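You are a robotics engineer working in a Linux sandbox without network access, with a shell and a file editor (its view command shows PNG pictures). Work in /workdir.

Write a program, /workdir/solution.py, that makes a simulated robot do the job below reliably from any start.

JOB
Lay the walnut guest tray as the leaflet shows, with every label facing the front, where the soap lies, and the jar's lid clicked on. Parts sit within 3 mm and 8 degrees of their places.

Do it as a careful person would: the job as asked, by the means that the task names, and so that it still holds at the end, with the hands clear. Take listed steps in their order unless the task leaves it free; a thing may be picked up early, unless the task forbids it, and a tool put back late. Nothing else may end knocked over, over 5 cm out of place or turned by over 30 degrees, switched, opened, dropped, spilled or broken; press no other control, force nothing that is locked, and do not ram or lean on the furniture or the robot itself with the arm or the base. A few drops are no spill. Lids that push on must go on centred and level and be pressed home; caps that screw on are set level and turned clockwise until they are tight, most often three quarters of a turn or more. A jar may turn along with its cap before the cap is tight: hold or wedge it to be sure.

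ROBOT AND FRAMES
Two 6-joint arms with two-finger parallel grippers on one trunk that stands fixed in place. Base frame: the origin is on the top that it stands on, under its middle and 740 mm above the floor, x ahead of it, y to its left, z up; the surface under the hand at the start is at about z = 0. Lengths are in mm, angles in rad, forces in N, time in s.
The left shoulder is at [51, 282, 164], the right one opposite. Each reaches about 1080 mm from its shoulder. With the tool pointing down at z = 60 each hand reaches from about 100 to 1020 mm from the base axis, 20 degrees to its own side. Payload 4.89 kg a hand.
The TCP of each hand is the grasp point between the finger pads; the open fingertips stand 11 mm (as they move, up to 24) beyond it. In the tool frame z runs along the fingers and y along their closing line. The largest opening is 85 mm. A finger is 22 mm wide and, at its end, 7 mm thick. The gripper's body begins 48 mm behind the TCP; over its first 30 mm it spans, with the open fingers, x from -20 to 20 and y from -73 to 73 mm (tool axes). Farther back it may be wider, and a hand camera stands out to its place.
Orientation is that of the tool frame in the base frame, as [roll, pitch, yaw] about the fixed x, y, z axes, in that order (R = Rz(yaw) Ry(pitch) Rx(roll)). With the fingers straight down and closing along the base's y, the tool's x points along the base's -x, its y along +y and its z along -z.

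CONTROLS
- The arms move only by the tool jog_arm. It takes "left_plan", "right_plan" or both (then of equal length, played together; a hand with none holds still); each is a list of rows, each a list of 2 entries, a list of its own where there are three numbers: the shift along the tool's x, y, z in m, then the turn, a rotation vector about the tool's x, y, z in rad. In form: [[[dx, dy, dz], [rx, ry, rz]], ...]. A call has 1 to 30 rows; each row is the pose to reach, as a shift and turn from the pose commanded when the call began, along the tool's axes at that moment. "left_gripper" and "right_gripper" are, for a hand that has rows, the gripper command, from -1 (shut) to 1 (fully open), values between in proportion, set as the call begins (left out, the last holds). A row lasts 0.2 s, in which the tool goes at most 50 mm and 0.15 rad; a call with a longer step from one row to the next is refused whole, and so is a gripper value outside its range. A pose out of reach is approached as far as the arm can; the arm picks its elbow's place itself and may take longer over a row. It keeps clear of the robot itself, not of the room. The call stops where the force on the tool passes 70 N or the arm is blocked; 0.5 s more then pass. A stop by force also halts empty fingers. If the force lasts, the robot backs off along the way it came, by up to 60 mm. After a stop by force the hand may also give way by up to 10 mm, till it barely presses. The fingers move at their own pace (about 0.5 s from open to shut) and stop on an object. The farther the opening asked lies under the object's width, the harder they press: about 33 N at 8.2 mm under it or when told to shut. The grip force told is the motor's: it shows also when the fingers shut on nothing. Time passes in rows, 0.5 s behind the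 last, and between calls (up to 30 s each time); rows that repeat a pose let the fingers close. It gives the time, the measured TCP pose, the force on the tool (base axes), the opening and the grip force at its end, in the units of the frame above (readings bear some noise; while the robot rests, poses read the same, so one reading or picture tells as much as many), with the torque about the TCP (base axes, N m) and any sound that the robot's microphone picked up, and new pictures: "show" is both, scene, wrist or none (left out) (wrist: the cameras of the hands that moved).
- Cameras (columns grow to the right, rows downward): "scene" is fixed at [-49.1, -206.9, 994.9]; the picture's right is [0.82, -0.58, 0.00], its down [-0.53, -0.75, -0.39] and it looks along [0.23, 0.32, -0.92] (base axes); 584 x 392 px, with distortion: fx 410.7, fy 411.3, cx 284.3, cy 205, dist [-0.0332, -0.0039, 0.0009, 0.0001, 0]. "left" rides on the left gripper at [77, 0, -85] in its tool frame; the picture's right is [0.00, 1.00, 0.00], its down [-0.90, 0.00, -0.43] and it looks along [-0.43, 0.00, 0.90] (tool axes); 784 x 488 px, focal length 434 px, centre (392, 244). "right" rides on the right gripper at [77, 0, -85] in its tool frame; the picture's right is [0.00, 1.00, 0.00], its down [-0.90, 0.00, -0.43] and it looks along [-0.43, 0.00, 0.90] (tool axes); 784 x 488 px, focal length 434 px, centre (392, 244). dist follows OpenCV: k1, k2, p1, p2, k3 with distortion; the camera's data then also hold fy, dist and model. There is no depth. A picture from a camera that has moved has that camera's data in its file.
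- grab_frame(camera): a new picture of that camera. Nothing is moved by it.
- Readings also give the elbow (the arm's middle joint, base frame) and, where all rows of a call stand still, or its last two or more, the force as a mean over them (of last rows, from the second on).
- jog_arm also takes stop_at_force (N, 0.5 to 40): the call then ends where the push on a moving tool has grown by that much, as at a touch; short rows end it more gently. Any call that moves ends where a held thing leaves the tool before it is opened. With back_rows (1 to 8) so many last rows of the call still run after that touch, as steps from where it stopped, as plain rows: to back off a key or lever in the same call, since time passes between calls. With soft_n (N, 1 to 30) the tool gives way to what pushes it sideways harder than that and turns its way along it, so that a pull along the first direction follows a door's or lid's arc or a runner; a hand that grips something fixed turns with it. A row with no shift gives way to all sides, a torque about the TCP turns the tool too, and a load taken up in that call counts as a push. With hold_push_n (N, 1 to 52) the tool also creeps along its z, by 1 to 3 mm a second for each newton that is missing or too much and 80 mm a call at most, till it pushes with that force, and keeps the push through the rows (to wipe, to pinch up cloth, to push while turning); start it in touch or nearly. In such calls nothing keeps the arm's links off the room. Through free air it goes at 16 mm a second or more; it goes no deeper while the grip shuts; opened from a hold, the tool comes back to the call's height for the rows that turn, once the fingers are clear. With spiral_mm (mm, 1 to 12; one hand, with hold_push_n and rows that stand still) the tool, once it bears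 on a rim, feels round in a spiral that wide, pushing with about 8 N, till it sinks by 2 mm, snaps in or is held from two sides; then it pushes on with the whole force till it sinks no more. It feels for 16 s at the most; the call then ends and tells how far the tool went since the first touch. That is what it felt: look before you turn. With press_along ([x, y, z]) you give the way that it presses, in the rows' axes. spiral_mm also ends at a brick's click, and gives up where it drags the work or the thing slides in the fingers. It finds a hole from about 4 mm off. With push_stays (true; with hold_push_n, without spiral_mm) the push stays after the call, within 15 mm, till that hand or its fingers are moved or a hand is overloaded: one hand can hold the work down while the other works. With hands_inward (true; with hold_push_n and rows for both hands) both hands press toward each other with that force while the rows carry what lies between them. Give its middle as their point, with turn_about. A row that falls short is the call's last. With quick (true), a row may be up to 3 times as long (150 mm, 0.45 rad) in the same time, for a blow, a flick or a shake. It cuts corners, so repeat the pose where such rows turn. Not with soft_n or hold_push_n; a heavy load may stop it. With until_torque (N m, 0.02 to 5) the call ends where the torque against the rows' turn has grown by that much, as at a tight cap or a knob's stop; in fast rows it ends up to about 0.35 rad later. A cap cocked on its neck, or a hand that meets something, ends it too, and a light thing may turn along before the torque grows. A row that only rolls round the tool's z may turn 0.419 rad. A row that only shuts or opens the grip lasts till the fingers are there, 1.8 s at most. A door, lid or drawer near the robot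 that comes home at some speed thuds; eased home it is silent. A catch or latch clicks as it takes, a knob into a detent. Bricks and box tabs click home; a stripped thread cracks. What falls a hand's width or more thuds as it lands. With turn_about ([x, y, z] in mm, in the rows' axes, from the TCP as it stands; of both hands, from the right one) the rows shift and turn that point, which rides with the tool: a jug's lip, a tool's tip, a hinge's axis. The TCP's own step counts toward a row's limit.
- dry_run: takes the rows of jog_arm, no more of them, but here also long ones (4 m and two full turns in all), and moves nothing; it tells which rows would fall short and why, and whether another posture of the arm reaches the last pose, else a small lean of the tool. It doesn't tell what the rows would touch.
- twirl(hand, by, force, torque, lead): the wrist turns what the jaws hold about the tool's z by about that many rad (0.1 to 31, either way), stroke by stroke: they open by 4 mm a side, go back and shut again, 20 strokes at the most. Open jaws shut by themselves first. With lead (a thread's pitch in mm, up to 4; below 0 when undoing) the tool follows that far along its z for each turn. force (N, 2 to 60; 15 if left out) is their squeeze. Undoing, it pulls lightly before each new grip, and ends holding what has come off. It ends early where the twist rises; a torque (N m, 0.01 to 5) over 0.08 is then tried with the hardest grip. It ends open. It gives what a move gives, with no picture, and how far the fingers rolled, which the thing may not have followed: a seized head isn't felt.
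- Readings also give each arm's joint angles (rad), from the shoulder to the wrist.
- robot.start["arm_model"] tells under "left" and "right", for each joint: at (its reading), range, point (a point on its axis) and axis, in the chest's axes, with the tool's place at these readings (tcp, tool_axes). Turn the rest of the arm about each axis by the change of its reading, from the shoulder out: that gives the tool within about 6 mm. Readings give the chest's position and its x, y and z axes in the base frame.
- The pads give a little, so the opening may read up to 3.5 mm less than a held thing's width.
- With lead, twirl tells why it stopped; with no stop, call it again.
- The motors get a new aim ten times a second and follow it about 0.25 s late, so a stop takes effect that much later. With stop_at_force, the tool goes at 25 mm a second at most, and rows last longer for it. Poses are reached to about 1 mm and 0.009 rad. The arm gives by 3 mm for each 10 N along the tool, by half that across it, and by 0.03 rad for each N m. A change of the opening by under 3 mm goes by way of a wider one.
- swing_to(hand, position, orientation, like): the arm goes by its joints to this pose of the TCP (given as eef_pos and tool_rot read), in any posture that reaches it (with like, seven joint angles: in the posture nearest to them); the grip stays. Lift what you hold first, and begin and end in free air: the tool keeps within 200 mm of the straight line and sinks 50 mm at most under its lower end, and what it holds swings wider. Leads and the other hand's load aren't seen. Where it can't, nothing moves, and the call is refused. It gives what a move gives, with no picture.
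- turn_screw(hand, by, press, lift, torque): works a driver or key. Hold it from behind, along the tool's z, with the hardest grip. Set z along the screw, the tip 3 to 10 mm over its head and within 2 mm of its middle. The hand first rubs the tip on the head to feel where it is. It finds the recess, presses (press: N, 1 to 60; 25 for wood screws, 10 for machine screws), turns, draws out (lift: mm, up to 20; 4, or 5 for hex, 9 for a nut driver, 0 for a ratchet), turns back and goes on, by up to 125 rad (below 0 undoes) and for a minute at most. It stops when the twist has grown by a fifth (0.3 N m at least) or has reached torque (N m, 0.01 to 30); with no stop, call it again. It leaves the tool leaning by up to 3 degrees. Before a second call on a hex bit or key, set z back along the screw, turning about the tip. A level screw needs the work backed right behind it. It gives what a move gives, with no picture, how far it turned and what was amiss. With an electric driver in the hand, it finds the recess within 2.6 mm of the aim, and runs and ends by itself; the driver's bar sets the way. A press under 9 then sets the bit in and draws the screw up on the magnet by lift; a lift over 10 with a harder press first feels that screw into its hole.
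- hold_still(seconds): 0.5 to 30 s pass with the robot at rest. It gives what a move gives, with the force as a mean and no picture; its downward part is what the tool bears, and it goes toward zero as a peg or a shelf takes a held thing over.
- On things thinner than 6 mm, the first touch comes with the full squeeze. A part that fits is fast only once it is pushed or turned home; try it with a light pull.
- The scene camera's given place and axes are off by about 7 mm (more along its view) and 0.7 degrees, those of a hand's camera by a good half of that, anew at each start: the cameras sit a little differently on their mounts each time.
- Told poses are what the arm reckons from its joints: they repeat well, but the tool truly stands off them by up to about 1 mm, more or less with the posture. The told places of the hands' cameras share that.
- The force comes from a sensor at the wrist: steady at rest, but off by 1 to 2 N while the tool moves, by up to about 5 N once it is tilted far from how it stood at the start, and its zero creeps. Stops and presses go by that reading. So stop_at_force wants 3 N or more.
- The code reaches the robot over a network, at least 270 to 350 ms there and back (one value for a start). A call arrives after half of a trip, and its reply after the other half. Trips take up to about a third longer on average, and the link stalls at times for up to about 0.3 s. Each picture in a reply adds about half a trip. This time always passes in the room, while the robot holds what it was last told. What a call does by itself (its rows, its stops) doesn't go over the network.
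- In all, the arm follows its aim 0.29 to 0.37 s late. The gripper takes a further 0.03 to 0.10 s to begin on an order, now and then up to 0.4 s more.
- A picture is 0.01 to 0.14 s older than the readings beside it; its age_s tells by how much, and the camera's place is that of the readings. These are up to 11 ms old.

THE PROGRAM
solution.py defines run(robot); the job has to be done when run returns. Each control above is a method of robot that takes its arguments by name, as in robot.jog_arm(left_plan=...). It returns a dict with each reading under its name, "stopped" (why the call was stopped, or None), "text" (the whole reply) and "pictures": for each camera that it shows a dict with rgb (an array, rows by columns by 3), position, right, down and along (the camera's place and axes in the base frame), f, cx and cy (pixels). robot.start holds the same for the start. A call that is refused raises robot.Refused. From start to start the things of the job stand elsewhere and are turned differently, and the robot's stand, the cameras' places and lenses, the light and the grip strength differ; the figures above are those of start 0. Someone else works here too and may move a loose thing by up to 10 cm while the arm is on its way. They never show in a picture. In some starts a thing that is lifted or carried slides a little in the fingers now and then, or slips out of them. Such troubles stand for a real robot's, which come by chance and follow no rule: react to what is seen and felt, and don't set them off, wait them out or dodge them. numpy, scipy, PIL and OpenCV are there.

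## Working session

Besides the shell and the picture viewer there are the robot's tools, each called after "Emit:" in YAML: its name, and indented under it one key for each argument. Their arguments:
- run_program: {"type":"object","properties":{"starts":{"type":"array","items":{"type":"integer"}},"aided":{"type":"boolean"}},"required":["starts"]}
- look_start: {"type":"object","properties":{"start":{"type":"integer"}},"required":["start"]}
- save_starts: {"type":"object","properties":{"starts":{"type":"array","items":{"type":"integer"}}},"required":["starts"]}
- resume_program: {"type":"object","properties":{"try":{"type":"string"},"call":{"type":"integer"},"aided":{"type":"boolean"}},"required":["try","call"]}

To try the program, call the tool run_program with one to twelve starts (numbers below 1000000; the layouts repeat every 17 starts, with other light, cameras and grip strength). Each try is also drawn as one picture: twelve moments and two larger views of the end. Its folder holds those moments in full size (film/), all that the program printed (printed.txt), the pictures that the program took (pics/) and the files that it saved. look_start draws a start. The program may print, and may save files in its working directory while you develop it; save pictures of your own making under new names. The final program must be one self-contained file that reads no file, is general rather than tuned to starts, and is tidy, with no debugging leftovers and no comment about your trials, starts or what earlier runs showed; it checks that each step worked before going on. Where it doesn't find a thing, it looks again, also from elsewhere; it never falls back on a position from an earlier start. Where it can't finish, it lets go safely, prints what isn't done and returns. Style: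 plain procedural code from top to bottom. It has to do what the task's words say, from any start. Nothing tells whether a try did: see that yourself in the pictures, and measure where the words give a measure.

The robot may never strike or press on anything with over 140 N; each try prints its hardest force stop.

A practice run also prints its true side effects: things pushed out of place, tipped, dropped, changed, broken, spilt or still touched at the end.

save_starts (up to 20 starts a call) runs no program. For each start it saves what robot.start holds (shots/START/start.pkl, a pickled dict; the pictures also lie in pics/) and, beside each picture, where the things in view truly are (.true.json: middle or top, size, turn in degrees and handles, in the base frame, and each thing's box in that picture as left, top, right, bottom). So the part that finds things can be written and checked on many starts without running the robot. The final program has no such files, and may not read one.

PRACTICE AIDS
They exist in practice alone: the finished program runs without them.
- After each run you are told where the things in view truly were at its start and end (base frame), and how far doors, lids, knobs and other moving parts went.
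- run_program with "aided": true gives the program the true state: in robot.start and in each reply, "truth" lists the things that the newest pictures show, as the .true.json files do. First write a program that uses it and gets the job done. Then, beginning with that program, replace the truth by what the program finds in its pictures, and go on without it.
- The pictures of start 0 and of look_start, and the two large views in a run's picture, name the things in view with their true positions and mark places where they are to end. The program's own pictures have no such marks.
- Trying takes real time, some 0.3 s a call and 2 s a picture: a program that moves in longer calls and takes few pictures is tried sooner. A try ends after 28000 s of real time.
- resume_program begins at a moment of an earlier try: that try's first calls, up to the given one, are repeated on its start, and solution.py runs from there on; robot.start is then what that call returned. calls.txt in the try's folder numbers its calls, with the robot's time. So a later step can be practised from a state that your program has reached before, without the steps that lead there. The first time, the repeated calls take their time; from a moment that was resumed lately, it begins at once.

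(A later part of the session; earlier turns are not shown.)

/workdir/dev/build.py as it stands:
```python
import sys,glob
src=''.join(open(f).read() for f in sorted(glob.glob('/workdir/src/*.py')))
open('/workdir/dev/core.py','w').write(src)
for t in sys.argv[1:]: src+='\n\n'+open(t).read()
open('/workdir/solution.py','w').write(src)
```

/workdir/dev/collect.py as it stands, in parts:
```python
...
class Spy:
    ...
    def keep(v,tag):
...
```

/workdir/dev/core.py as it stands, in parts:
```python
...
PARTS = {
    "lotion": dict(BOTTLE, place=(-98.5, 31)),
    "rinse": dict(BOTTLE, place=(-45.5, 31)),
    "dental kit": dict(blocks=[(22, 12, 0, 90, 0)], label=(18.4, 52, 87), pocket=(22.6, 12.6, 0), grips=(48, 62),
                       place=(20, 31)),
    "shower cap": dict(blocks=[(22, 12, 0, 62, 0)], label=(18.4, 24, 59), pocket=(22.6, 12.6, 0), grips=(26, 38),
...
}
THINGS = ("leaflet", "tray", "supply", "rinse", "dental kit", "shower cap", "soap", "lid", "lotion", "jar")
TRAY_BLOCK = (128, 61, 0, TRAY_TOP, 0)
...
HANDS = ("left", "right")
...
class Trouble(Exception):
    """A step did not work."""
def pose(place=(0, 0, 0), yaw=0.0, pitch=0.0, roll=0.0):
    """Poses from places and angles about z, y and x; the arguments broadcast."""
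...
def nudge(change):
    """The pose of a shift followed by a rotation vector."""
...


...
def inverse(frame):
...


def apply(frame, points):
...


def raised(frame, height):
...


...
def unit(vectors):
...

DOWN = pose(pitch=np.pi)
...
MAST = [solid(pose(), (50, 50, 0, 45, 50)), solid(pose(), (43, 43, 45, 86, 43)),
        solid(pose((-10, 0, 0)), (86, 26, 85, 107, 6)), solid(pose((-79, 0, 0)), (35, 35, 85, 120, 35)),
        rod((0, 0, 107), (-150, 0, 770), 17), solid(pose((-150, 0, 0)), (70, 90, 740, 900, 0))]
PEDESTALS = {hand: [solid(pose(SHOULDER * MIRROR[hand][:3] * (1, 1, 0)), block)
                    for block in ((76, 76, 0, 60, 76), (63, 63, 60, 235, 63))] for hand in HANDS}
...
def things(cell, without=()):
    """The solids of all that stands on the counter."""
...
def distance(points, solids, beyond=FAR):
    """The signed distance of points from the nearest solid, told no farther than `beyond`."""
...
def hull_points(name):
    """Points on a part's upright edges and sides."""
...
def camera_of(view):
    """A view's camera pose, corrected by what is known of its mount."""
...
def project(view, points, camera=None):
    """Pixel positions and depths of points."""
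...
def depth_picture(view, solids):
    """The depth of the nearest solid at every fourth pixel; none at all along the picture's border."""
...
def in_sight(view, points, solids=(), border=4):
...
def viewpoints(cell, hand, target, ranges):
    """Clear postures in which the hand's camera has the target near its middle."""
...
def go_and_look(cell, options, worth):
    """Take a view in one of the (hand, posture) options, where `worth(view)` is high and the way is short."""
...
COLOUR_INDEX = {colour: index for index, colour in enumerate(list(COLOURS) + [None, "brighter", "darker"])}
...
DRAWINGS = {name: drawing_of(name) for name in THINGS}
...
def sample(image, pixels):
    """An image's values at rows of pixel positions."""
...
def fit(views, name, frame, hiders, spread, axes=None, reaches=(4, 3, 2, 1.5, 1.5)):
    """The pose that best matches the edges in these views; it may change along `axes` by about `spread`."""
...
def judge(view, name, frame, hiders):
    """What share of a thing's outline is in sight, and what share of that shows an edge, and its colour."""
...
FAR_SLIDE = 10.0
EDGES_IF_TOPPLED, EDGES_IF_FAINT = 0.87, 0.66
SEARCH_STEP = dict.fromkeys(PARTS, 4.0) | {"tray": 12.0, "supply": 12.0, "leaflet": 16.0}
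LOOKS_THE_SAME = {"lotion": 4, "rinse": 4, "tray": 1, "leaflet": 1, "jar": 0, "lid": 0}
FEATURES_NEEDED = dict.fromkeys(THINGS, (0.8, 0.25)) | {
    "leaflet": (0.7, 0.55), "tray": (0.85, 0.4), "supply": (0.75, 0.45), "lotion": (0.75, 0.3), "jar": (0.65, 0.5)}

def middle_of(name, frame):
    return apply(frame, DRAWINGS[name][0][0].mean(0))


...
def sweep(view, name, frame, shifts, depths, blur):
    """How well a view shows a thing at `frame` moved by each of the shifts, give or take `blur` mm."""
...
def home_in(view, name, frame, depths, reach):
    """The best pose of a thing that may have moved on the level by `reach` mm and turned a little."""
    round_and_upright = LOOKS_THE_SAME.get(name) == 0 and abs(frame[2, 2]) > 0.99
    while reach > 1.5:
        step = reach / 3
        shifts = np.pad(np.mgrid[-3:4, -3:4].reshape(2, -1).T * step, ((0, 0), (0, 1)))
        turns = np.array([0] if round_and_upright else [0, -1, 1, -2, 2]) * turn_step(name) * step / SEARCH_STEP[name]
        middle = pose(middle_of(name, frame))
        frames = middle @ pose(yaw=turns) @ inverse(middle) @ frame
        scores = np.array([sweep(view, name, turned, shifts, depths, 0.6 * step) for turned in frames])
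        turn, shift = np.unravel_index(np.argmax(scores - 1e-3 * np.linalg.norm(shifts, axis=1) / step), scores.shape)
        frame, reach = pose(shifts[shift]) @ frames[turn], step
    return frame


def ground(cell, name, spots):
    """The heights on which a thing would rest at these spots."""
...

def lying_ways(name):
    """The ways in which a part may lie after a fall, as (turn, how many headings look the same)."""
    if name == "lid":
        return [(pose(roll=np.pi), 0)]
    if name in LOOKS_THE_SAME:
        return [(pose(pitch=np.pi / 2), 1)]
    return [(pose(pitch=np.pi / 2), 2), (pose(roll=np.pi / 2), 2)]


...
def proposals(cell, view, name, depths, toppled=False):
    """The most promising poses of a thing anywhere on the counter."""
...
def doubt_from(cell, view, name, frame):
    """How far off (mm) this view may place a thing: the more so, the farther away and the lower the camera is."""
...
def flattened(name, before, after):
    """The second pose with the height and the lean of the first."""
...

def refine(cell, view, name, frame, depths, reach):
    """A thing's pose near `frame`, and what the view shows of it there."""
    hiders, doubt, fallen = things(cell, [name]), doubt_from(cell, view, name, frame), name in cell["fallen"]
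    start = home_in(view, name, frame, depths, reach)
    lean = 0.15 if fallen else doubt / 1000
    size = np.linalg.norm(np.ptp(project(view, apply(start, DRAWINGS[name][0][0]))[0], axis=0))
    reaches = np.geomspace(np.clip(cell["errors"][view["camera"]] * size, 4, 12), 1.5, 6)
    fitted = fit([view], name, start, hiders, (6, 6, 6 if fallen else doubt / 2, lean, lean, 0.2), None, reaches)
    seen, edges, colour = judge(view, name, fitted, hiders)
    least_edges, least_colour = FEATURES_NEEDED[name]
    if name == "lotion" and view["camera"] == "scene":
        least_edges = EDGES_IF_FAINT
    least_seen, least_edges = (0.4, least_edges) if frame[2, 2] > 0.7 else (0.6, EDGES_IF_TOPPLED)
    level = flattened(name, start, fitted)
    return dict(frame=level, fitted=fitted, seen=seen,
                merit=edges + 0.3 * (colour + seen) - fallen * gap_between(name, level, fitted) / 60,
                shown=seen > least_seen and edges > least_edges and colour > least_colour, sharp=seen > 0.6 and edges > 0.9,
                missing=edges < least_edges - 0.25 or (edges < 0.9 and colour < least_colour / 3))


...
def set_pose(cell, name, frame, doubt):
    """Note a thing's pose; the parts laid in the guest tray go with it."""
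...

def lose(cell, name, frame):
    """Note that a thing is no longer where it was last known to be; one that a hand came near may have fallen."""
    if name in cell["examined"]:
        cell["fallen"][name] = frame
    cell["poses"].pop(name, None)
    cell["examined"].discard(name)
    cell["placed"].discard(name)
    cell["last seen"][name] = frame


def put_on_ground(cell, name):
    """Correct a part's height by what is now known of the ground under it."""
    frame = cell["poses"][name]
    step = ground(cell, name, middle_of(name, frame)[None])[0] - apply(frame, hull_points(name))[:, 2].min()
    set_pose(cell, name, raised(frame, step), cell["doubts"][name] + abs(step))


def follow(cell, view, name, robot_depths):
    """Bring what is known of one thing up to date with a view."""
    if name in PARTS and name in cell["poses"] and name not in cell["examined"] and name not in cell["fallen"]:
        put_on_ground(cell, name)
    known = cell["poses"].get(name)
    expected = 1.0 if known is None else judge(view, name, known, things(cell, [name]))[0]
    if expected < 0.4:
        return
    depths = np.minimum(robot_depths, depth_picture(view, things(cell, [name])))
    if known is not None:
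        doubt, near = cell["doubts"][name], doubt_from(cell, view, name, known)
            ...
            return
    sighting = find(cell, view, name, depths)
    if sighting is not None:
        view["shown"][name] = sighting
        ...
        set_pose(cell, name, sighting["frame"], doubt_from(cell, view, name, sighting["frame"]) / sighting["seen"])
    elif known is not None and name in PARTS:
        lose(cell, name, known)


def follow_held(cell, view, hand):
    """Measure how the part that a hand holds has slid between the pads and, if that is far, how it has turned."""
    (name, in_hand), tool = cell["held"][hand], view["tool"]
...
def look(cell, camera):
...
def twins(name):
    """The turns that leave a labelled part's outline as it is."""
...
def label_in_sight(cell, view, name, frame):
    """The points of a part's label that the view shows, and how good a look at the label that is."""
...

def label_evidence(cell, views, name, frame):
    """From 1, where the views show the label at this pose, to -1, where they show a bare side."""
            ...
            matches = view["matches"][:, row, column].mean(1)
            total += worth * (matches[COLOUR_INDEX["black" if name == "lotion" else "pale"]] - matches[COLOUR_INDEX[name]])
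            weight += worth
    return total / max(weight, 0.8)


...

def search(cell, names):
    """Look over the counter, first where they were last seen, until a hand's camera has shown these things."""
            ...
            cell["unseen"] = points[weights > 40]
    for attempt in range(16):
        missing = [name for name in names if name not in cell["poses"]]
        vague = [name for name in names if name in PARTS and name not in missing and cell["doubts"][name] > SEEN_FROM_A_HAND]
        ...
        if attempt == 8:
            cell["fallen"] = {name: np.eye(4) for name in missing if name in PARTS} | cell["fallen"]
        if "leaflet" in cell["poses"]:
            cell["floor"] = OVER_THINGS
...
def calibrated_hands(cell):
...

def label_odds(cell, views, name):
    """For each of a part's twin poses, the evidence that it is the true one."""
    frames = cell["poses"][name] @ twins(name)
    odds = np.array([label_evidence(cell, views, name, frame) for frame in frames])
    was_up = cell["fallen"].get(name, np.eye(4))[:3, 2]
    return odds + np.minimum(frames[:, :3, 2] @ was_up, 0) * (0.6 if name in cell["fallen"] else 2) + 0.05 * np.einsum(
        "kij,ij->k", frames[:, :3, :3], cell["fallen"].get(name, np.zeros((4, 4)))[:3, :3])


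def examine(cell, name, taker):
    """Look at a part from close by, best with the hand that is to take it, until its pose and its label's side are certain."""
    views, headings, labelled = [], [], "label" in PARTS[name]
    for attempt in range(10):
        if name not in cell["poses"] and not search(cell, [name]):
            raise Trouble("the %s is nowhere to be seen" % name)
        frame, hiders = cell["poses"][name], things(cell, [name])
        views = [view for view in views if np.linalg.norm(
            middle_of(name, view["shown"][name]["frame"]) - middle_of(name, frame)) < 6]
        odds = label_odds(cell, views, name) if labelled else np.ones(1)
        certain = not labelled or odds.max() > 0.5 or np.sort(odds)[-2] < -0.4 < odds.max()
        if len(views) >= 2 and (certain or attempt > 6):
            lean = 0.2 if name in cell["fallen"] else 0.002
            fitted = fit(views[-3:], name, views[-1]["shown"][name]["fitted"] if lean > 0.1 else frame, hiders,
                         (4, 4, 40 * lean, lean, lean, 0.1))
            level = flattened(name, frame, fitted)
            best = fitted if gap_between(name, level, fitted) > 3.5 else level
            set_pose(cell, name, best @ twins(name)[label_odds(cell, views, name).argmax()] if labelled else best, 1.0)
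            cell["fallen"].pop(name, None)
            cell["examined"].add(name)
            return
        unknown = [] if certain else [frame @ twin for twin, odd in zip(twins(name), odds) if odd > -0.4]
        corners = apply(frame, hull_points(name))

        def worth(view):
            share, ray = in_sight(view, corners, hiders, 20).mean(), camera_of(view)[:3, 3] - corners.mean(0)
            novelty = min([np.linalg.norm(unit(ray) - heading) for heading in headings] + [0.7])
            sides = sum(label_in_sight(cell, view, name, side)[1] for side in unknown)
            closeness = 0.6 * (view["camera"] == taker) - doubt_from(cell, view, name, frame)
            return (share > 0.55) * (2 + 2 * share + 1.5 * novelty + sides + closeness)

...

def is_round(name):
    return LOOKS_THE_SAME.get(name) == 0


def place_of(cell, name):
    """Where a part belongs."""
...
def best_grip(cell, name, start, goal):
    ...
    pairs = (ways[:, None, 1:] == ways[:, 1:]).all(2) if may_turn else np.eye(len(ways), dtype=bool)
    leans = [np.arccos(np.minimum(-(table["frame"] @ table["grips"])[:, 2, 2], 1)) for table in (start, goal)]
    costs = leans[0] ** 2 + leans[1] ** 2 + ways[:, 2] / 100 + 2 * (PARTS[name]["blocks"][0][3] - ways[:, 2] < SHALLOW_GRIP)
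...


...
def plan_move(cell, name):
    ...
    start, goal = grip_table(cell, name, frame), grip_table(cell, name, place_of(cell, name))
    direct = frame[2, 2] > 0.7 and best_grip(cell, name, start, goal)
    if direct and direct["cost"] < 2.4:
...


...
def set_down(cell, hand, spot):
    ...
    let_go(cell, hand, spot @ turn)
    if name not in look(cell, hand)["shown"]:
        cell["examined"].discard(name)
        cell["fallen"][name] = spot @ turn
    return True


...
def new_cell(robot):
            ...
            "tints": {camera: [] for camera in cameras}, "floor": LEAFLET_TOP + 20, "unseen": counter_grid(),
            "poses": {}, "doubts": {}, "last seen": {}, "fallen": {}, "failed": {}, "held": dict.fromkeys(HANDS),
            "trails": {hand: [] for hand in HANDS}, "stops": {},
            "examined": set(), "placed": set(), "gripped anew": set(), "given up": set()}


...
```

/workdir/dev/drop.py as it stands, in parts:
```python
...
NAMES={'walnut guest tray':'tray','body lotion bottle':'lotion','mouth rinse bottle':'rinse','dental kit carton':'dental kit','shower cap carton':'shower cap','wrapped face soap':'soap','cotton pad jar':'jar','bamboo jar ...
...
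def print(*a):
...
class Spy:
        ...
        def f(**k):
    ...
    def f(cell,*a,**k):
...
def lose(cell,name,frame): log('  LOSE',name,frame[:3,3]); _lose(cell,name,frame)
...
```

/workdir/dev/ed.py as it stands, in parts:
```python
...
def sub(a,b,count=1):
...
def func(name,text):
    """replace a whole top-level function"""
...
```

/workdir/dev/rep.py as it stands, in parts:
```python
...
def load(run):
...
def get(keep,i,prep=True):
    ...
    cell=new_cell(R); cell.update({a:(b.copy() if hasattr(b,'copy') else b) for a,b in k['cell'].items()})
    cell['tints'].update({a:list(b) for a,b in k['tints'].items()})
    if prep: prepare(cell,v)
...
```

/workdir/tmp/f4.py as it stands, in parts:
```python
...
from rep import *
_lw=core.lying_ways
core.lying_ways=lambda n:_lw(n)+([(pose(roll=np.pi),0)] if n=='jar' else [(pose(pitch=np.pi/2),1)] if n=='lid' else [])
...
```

```bash
cd /workdir && cp -r src tmp/src_027 && python - <<'E'
import sys; sys.path.insert(0,'dev')
from ed import *
sub('''EDGES_IF_TOPPLED, EDGES_IF_FAINT = 0.87, 0.66
''','''EDGES_IF_FAINT = 0.66
''')
func('lying_ways','''def lying_ways(name):
    """The ways in which a part may lie after a fall, as (turn, how many headings look the same)."""
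    if is_round(name):
        return [(pose(pitch=np.pi / 2), 1), (pose(roll=np.pi), 0)]
    if name in LOOKS_THE_SAME:
        return [(pose(pitch=np.pi / 2), 1)]
    return [(pose(pitch=np.pi / 2), 2), (pose(roll=np.pi / 2), 2)]
''')
func('is_round','')
sub('''def middle_of(name, frame):''','''def is_round(name):
    return LOOKS_THE_SAME.get(name) == 0


def middle_of(name, frame):''')
sub('''LOOKS_THE_SAME.get(name) == 0 and abs(frame[2, 2]) > 0.99''','''is_round(name) and abs(frame[2, 2]) > 0.99''')
func('refine','''def refine(cell, view, name, frame, depths, reach):
    """A thing's pose near `frame`, and what the view shows of it there."""
    hiders, doubt = things(cell, [name]), doubt_from(cell, view, name, frame)
    start = home_in(view, name, frame, depths, reach)
    height, lean = (6, 0.15) if name in cell["fallen"] and name not in cell["poses"] else (doubt / 2, doubt / 1000)
    size = np.linalg.norm(np.ptp(project(view, apply(start, DRAWINGS[name][0][0]))[0], axis=0))
    reaches = np.geomspace(np.clip(cell["errors"][view["camera"]] * size, 4, 12), 1.5, 6)
    fitted = fit([view], name, start, hiders, (6, 6, height, lean, lean, 0.2), None, reaches)
    seen, edges, colour = judge(view, name, fitted, hiders)
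    least_edges, least_colour = FEATURES_NEEDED[name]
    if name == "lotion" and view["camera"] == "scene":
        least_edges = EDGES_IF_FAINT
    return dict(frame=flattened(name, start, fitted), fitted=fitted, seen=seen, merit=edges + 0.3 * (colour + seen),
                shown=seen > 0.4 and edges > least_edges and colour > least_colour, sharp=seen > 0.6 and edges > 0.9,
                missing=edges < least_edges - 0.25 or (edges < 0.9 and colour < least_colour / 3))
''')
func('find','''def has_room(cell, name, frame):
    """Whether a part could be at this pose, as nothing else is there."""
    taken = things(cell, [name, "tray", "supply"]) + MAST + PEDESTALS["left"] + PEDESTALS["right"]
    return name not in PARTS or distance(middle_of(name, frame), taken) > -2


def find(cell, view, name, depths):
    """The best sighting of an upright thing anywhere in the view, or None."""
    sightings = [refine(cell, view, name, frame, depths, 1.2 * SEARCH_STEP[name]) for frame in proposals(cell, view, name, depths)]
    return max((sighting for sighting in sightings if sighting["shown"] and has_room(cell, name, sighting["frame"])),
               key=lambda sighting: sighting["merit"], default=None)


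def note_hints(cell, view, name, depths):
    """Note where the view shows something like a fallen part, and how promising each such hint is."""
    frames = proposals(cell, view, name, depths) + proposals(cell, view, name, depths, True)
    frames += [place_of(cell, name)] if ("jar" if name == "lid" else "tray") in cell["poses"] else []
    for frame in frames:
        sighting = refine(cell, view, name, frame, depths, 1.2 * SEARCH_STEP[name])
        if sighting["seen"] > 0.4 and has_room(cell, name, frame):
            away = np.linalg.norm(frame[:2, 3] - cell["last seen"].get(name, frame)[:2, 3])
            promise = sighting["merit"] + sweep(view, name, frame, np.zeros((1, 3)), depths, 2.8)[0] - away / 1000
            cell["hints"][name].append((promise, frame))


def attitudes(name):
    """Turns spread evenly over all those that a part's outline tells apart."""
    sides = LOOKS_THE_SAME.get(name, 2)
    index = np.arange(80 if name in LOOKS_THE_SAME else 40)
    spins = pose(yaw=np.arange(16 // sides if sides else 1) * np.pi / 8)
    return (pose(yaw=2.4 * index, pitch=np.arccos(1 - (index + 0.5) / 40))[:, None] @ spins).reshape(-1, 4, 4)


def cube(count):
    """The whole-numbered points of a cube that reaches this far from the origin."""
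    return np.array(list(itertools.product(range(-count, count + 1), repeat=3)))


def best_attitude(cell, views, name, middle):
    """The pose near `middle`, turned any way, that best matches the views, and its lead over the same pose end for end."""
    hiders, centred = things(cell, [name]), pose(-middle_of(name, np.eye(4)))
    depths = [depth_picture(view, view["blockers"] + hiders) for view in views]

    def scores(frame, shifts, blur):
        return np.mean([sweep(view, name, frame, shifts, depth, blur) for view, depth in zip(views, depths)], axis=0)

    def ranked(frames, shifts, blur):
        table = np.array([scores(frame @ centred, shifts, blur) for frame in frames])
        return [pose(shifts[table[k].argmax()]) @ frames[k] for k in np.argsort(-table.max(1))]

    def polished(frame):
        for step in (3.5, 2.0):
            frame = ranked([frame @ nudge(np.r_[0, 0, 0, turn * step / 20]) for turn in cube(1)], cube(1) * step, 0.7 * step)[0]
        frame = fit(views, name, frame @ centred, hiders, (8, 8, 8, 0.3, 0.3, 0.3), None, (6, 5, 4, 3, 2, 2, 1.5))
        edges = np.mean([judge(view, name, frame, hiders)[1] for view in views])
        return edges + scores(frame, np.zeros((1, 3)), 1.0)[0] / 2, frame

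    found = [polished(frame) for frame in ranked(pose(middle) @ attitudes(name), cube(3) * 6.0, 4.2)[:8]]
    found += [polished(frame @ inverse(centred) @ DOWN) for _, frame in found]
    rating, best = max(found, key=lambda entry: entry[0])
    return best, rating - max((other for other, frame in found if frame[:3, 2] @ best[:3, 2] < 0), default=0)


def levelled(cell, name, frame):
    """A part's pose laid flat on the ground, as far as it nearly is so."""
    middle, up = pose(middle_of(name, frame)), frame[2, :3]
    faces = np.array([unit(up * (1, 1, 0)), (0, 0, np.sign(up[2]))]) if is_round(name) else np.diag(np.sign(up))
    turn = np.cross(frame[:3, :3] @ faces[np.argmax(faces @ up)], (0, 0, 1))
    if np.linalg.norm(turn) < 0.08:
        frame = middle @ nudge(np.r_[0, 0, 0, turn]) @ inverse(middle) @ frame
    step = step_to_ground(cell, name, frame)
    return raised(frame, step) if abs(step) < 2.5 else frame
''')
func('lose','''def lose(cell, name, frame):
    """Note that a thing is no longer where it was last known to be; one that a hand came near may have fallen."""
    if name in cell["examined"]:
        cell["fallen"].add(name)
    cell["poses"].pop(name, None)
    cell["examined"].discard(name)
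    cell["placed"].discard(name)
    cell["last seen"][name], cell["hints"][name] = frame, []
''')
func('put_on_ground','''def step_to_ground(cell, name, frame):
    """How far a part at this pose has to rise to rest on the ground under its middle."""
    lowest = min(apply(frame, corners)[:, 2].min() for corners, _, _ in DRAWINGS[name])
    return ground(cell, name, middle_of(name, frame)[None])[0] - lowest
''')
sub('''    if name in PARTS and name in cell["poses"] and name not in cell["examined"] and name not in cell["fallen"]:
        put_on_ground(cell, name)
''','''    if name in PARTS and name in cell["poses"] and name not in cell["examined"] | cell["fallen"]:
        step = step_to_ground(cell, name, cell["poses"][name])
        set_pose(cell, name, raised(cell["poses"][name], step), cell["doubts"][name] + abs(step))
''')
sub('''    sighting = find(cell, view, name, depths)
    if sighting is not None:''','''    sighting = None if name in cell["fallen"] else find(cell, view, name, depths)
    if sighting is not None:''')
sub('''    elif known is not None and name in PARTS:
        lose(cell, name, known)
''','''        return
    if known is not None and name in PARTS:
        lose(cell, name, known)
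    if name in cell["fallen"]:
        note_hints(cell, view, name, depths)
''')
# labels
sub('''def label_evidence(cell, views, name, frame):''','''def print_match(view, frame):
    """How well the view shows the lines of print on the soap's label at this pose."""
    z, x = np.mgrid[4:26:0.5, -15:15:0.5]
    lines = sum(dark * (np.abs(x) < half) * np.exp(-((z - height) / 1.8) ** 2) for half, height, dark in SOAP_PRINT)
    face, matches = np.dstack([x, np.full(x.shape, -PARTS["soap"]["blocks"][0][1]), z]), []
    for shift in itertools.product((-1, 0, 1), (0,), (-1.2, -0.6, 0, 0.6, 1.2)):
        light = sample(view["signal"], project(view, apply(frame, face + shift))[0])[..., 0]
        ink = np.percentile(light, 80, axis=1)[:, None] - light
        matches.append(unit((ink - ink.mean()).ravel()) @ unit((lines - lines.mean()).ravel()))
    return max(matches)


def label_evidence(cell, views, name, frame):''')
sub('''            total += worth * (matches[COLOUR_INDEX["black" if name == "lotion" else "pale"]] - matches[COLOUR_INDEX[name]])
''','''            total += worth * (matches[COLOUR_INDEX["black" if name == "lotion" else "pale"]] - matches[COLOUR_INDEX[name]])
            if name == "soap" and name in cell["fallen"]:
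                total += worth * 3 * (print_match(view, frame) - print_match(view, frame @ twins(name)[2]))
''')
sub('''THINGS = ("leaflet"''','''# The lines of print on the soap's label: half width, height and darkness.
SOAP_PRINT = ((10, 23.5, 0.7), (6, 17, 1), (6.5, 11.8, 1), (5, 6.6, 0.6))
THINGS = ("leaflet"''')
func('label_odds','''def label_odds(cell, views, name):
    """For each of a part's twin poses, the evidence that it is the true one."""
    frames = cell["poses"][name] @ twins(name)
    odds = np.array([label_evidence(cell, views, name, frame) for frame in frames])
    return odds - (0.15 * (np.arange(4) > 0) if name in cell["fallen"] else 2 * (frames[:, 2, 2] < 0))
''')
func('examine','''def examine(cell, name, taker):
    """Look at a part from close by, best with the hand that is to take it, until its pose and its label's side are certain."""
    views, headings, labelled = [], [], "label" in PARTS[name]
    for attempt in range(10):
        if name not in cell["poses"] and not search(cell, [name]):
            raise Trouble("the %s is nowhere to be seen" % name)
        frame = cell["poses"][name]
        views = [view for view in views if np.linalg.norm(
            middle_of(name, view["shown"][name]["frame"]) - middle_of(name, frame)) < 6]
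        odds = label_odds(cell, views, name) if labelled else np.ones(1)
        certain = not labelled or odds.max() > 0.5 or np.sort(odds)[-2] < -0.4 < odds.max()
        if len(views) >= 2 and (certain or attempt > 6):
            fitted = fit(views[-3:], name, frame, things(cell, [name]), (4, 4, 0.1, 0.002, 0.002, 0.1))
            set_pose(cell, name, flattened(name, frame, fitted), 1.0)
            if labelled:
                cell["poses"][name] = cell["poses"][name] @ twins(name)[label_odds(cell, views, name).argmax()]
            cell["examined"].add(name)
            return
        unknown = [] if certain else [frame @ twin for twin, odd in zip(twins(name), odds) if odd > -0.4]
        view = look_closely(cell, name, frame, headings, lambda view: 0.6 * (view["camera"] == taker) + sum(
            label_in_sight(cell, view, name, side)[1] for side in unknown))
        if view is None:
            break
        if name in view["shown"]:
            views.append(view)
        elif len(headings) % 3 == 0 and len(views) < 2:
            cell["fallen"].add(name)
            lose(cell, name, frame)
    raise Trouble("the %s does not show clearly" % name)
''')
sub('''def search(cell, names):''','''def look_closely(cell, name, frame, headings, bonus):
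    """A view of a part from near by and from none of the earlier headings, to which it adds its own; or None."""
    corners, hiders = apply(frame, hull_points(name)), things(cell, [name])

    def heading(view):
        return unit(camera_of(view)[:3, 3] - corners.mean(0))

    def worth(view):
        share = in_sight(view, corners, hiders, 20).mean()
        novelty = min([np.linalg.norm(heading(view) - earlier) for earlier in headings] + [0.7])
        return (share > 0.55) * (2 + 2 * share + 1.5 * novelty - doubt_from(cell, view, name, frame) + bonus(view))

    view = go_and_look(cell, [option for hand in calibrated_hands(cell) for option in viewpoints(
        cell, hand, corners.mean(0), (220, 280, 350, 440))], worth)
    headings += [heading(view)] if view else []
    return view


def puzzle_out(cell, name, hint):
    """Find from several close views how a fallen part lies at a hint of it, if it is there."""
    views, headings, hiders = [], [], things(cell, [name])
    for _ in range(5):
        view = look_closely(cell, name, hint, headings, lambda view: 0.6 * (bool(views) and view["camera"] == views[0]["camera"]))
        views += [view] if view else []
        if len(views) >= 3:
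            frame, lead = best_attitude(cell, views, name, middle_of(name, hint))
            seen, edges, colour = np.median([judge(view, name, fit([view], name, frame, hiders, (1, 1, 1, 0.01, 0.01, 0.01)), hiders)
                                             for view in views], axis=0)
            if seen < 0.4 or edges < FEATURES_NEEDED[name][0] - 0.1 or colour < FEATURES_NEEDED[name][1]:
                return
            if lead > 0.06 or name not in LOOKS_THE_SAME:
                break
    if len(views) >= 3 and has_room(cell, name, frame):
        frames = frame @ twins(name) if "label" in PARTS[name] else frame[None]
        likeness = np.einsum("kij,ij->k", frames[:, :3, :3], cell["last seen"].get(name, np.eye(4))[:3, :3])
        set_pose(cell, name, levelled(cell, name, frames[likeness.argmax()]), 2.0)


def follow_hint(cell, name, least, tried):
    """Go after the best hint of a fallen part, if it has this much promise and lies at none of the spots tried."""
    for promise, hint in sorted(cell["hints"][name], key=lambda entry: -entry[0]):
        if promise > least and all(np.linalg.norm(middle_of(name, hint) - spot) > 20 for spot in tried):
            tried.append(middle_of(name, hint))
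            puzzle_out(cell, name, hint)
            return


def search(cell, names):''')
sub('''    for attempt in range(16):
        missing =''','''    tried = {name: [] for name in names}
    for attempt in range(16):
        for name in names:
            if name in cell["fallen"] and name not in cell["poses"]:
                follow_hint(cell, name, 1.95 - 0.04 * attempt, tried[name])
        missing =''')
sub('''            cell["fallen"] = {name: np.eye(4) for name in missing if name in PARTS} | cell["fallen"]
''','''            cell["fallen"].update(name for name in missing if name in PARTS)
''')
sub('''    if name not in look(cell, hand)["shown"]:
        cell["examined"].discard(name)
        cell["fallen"][name] = spot @ turn
''','''    if name not in look(cell, hand)["shown"]:
        cell["fallen"].add(name)
    if name in cell["fallen"] and (spot[2, 2] > 0.7 or is_round(name)):
        cell["examined"].discard(name)
''')
sub('''"last seen": {}, "fallen": {}, "failed": {}, "held": dict.fromkeys(HANDS),
            "trails": {hand: [] for hand in HANDS}, "stops": {},
            "examined": set(),''','''"last seen": {}, "failed": {}, "held": dict.fromkeys(HANDS),
            "hints": {name: [] for name in PARTS}, "trails": {hand: [] for hand in HANDS}, "stops": {},
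            "fallen": set(), "examined": set(),''')
sub('''np.arccos(np.minimum(-(table["frame"] @ table["grips"])[:, 2, 2], 1))''','''np.arccos(np.clip(-(table["frame"] @ table["grips"])[:, 2, 2], -1, 1))''')
sub('''    direct = frame[2, 2] > 0.7 and best_grip''','''    direct = frame[2, 2] > 0.99 and best_grip''')
E
sed -i "s/cell\['tints'\].update/cell['fallen']=set(cell['fallen']); cell['tints'].update/" dev/rep.py
python dev/build.py dev/drop.py; grep -n '"fallen"' src/*.py | cut -c1-150
cat > tmp/t8.py <<'E'
import sys; sys.path.insert(0,'/workdir/dev')
from rep import *
import time
for spec in sys.argv[1:]:
    run,name,ids=spec.split(':'); keep=load(run); last=None; ids=eval(ids); V=[]
    for i in range(len(keep)):
        t=[t for t in keep[i]['truth'] or [] if NAMES.get(t['name'])==name]
        last=t[0] if t else last
        if i not in ids or len(V)>=3: continue
        cell,v=get(keep,i); c=np.array(last['centre'])
        if in_sight(v,c[None],things(cell,[name]),border=30)[0] and np.linalg.norm(camera_of(v)[:3,3]-c)<(700 if len(ids)<5 else 400): V.append(v); cc=cell; tr=last
    for off in ((8,-7,-5),(50,40,0)):
        t=time.time(); f,lead=best_attitude(cc,V,name,np.array(tr['centre'])+off); hid=things(cc,[name])
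        J=np.median([judge(view, name, fit([view], name, f, hid, (1, 1, 1, 0.01, 0.01, 0.01)), hid) for view in V],axis=0); g=levelled(cc,name,f)
        print(run[-3:],name,tr['centre'],'tilt',tr['tilt'],[v['camera'][0] for v in V],round(time.time()-t),'s',middle_of(name,g).round(1),round(np.degrees(np.arccos(f[2,2]))),round(np.degrees(np.arccos(min(1,g[2,2])))),'lead',round(lead,2),J)
    if name=='soap':
        cc['poses'][name]=g=levelled(cc,name,best_attitude(cc,V,name,np.array(tr['centre']))[0]); cc['fallen'].add(name); print(label_odds(cc,V,name),(g@twins(name))[:,2,2])
E
(python tmp/t8.py "027_start140:jar:range(69,100)" "027_start141:jar:range(121,130)" "027_start147:lid:range(132,180)" "027_start148:jar:range(88,140)" "027_start138:lid:[92,93,94]" > tmp/o0.txt 2>&1 & python tmp/t8.py "027_start141:dental kit:[72,73,74]" "027_start138:lotion:[24,25,26]" "027_start138:jar:[78,79,80]" "027_start138:soap:[62,63,64]" "027_start140:soap:[57,58,59]" > tmp/o1.txt 2>&1; wait); cat tmp/o0.txt tmp/o1.txt
```

```text
src/e_find.py:142:    height, lean = (6, 0.15) if name in cell["fallen"] and name not in cell["poses"] else (doubt / 2, doubt / 1000)
src/e_find.py:246:        cell["fallen"].add(name)
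src/e_find.py:261:    if name in PARTS and name in cell["poses"] and name not in cell["examined"] | cell["fallen"]:
src/e_find.py:279:    sighting = None if name in cell["fallen"] else find(cell, view, name, depths)
src/e_find.py:287:    if name in cell["fallen"]:
src/e_find.py:378:            if name == "soap" and name in cell["fallen"]:
src/f_search.py:80:            if name in cell["fallen"] and name not in cell["poses"]:
src/f_search.py:89:            cell["fallen"].update(name for name in missing if name in PARTS)
src/f_search.py:199:    return odds - (0.15 * (np.arange(4) > 0) if name in cell["fallen"] else 2 * (frames[:, 2, 2] < 0))
src/f_search.py:228:            cell["fallen"].add(name)
src/h_handle.py:90:        cell["fallen"].add(name)
src/h_handle.py:91:    if name in cell["fallen"] and (spot[2, 2] > 0.7 or is_round(name)):
src/h_handle.py:287:            "fallen": set(), "examined": set(), "placed": set(), "gripped anew": set(), "given up": set()}
140 jar [95.0, -27.0, 31.0] tilt 32 ['r', 'r', 'r'] 5 s [ 94.8 -27.1  31.3] 31 31 lead 0.16 [1.   0.9  0.69]
140 jar [95.0, -27.0, 31.0] tilt 32 ['r', 'r', 'r'] 5 s [134.8  12.   39.7] 88 90 lead 0.07 [0.96 0.24 0.75]
141 jar [106.0, 286.0, 27.0] tilt 90 ['r', 'r', 'r'] 5 s [105.5 286.6  26.5] 89 90 lead 0.0 [1.   0.93 0.98]
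141 jar [106.0, 286.0, 27.0] tilt 90 ['r', 'r', 'r'] 5 s [186.3 329.8  -2.4] 84 84 lead 0.01 [0.46 0.58 0.96]
147 lid [181.0, 1.0, 19.0] tilt 51 ['r', 'r', 'r'] 5 s [180.4   3.5  21.7] 50 50 lead 0.38 [1.   0.93 0.75]
147 lid [181.0, 1.0, 19.0] tilt 51 ['r', 'r', 'r'] 5 s [209.4  19.3  46.6] 114 114 lead 0.04 [1.   0.18 0.05]
148 jar [196.0, -62.0, 35.0] tilt 39 ['r', 'r', 'r'] 5 s [196.2 -60.5  35.9] 37 37 lead 0.11 [1.   0.84 0.94]
148 jar [196.0, -62.0, 35.0] tilt 39 ['r', 'r', 'r'] 4 s [215.5 -45.4  46.3] 14 14 lead 0.03 [1.   0.35 0.51]
138 lid [110.0, 74.0, 13.0] tilt 0 ['l', 'l', 'l'] 5 s [110.1  73.8  16. ] 1 0 lead 0.27 [1.   0.91 0.95]
138 lid [110.0, 74.0, 13.0] tilt 0 ['l', 'l', 'l'] 5 s [129.5  82.4  42.6] 100 100 lead 0.04 [1.   0.05 0.41]
141 dental kit [200.0, 63.0, 34.0] tilt 100 ['r', 'r', 'r'] 8 s [200.6  63.5  34.1] 100 100 lead 0.04 [1.   1.   0.79]
141 dental kit [200.0, 63.0, 34.0] tilt 100 ['r', 'r', 'r'] 8 s [239.6  85.5  32.9] 134 134 lead 0.05 [0.75 0.41 0.41]
138 lotion [299.0, 217.0, 41.0] tilt 0 ['l', 'l', 'l'] 8 s [299.4 216.4  33. ] 0 0 lead 0.2 [1.   0.88 0.63]
138 lotion [299.0, 217.0, 41.0] tilt 0 ['l', 'l', 'l'] 8 s [322.2 231.3  37.7] 35 35 lead 0.16 [1.   0.36 0.29]
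138 jar [137.0, 158.0, 27.0] tilt 0 ['r', 'r', 'r'] 5 s [137.5 158.9  27. ] 1 0 lead 0.49 [1.   0.95 0.98]
138 jar [137.0, 158.0, 27.0] tilt 0 ['r', 'r', 'r'] 4 s [162.7 168.1  10.1] 131 131 lead 0.05 [0.94 0.31 0.94]
138 soap [277.0, 386.0, 15.0] tilt 180 ['r', 'r', 'r'] 7 s [277.9 386.8  14.4] 98 98 lead 0.06 [1.   0.77 0.65]
138 soap [277.0, 386.0, 15.0] tilt 180 ['r', 'r', 'r'] 7 s [288.  397.6  13.7] 126 126 lead 0.46 [1.   0.51 0.9 ]
[ 0.   -1.24 -0.15 -1.03] [-0.59 -0.59  0.59  0.59]
140 soap [184.0, 139.0, 19.0] tilt 0 ['r', 'l', 'l'] 7 s [184.4 140.8  22.6] 111 111 lead 0.11 [0.98 0.66 0.74]
140 soap [184.0, 139.0, 19.0] tilt 0 ['r', 'l', 'l'] 7 s [209.1 145.9  16.9] 125 125 lead 0.07 [0.75 0.3  0.46]
[ 0.   -0.95 -0.15 -1.22] [-0.36 -0.36  0.36  0.36]
```

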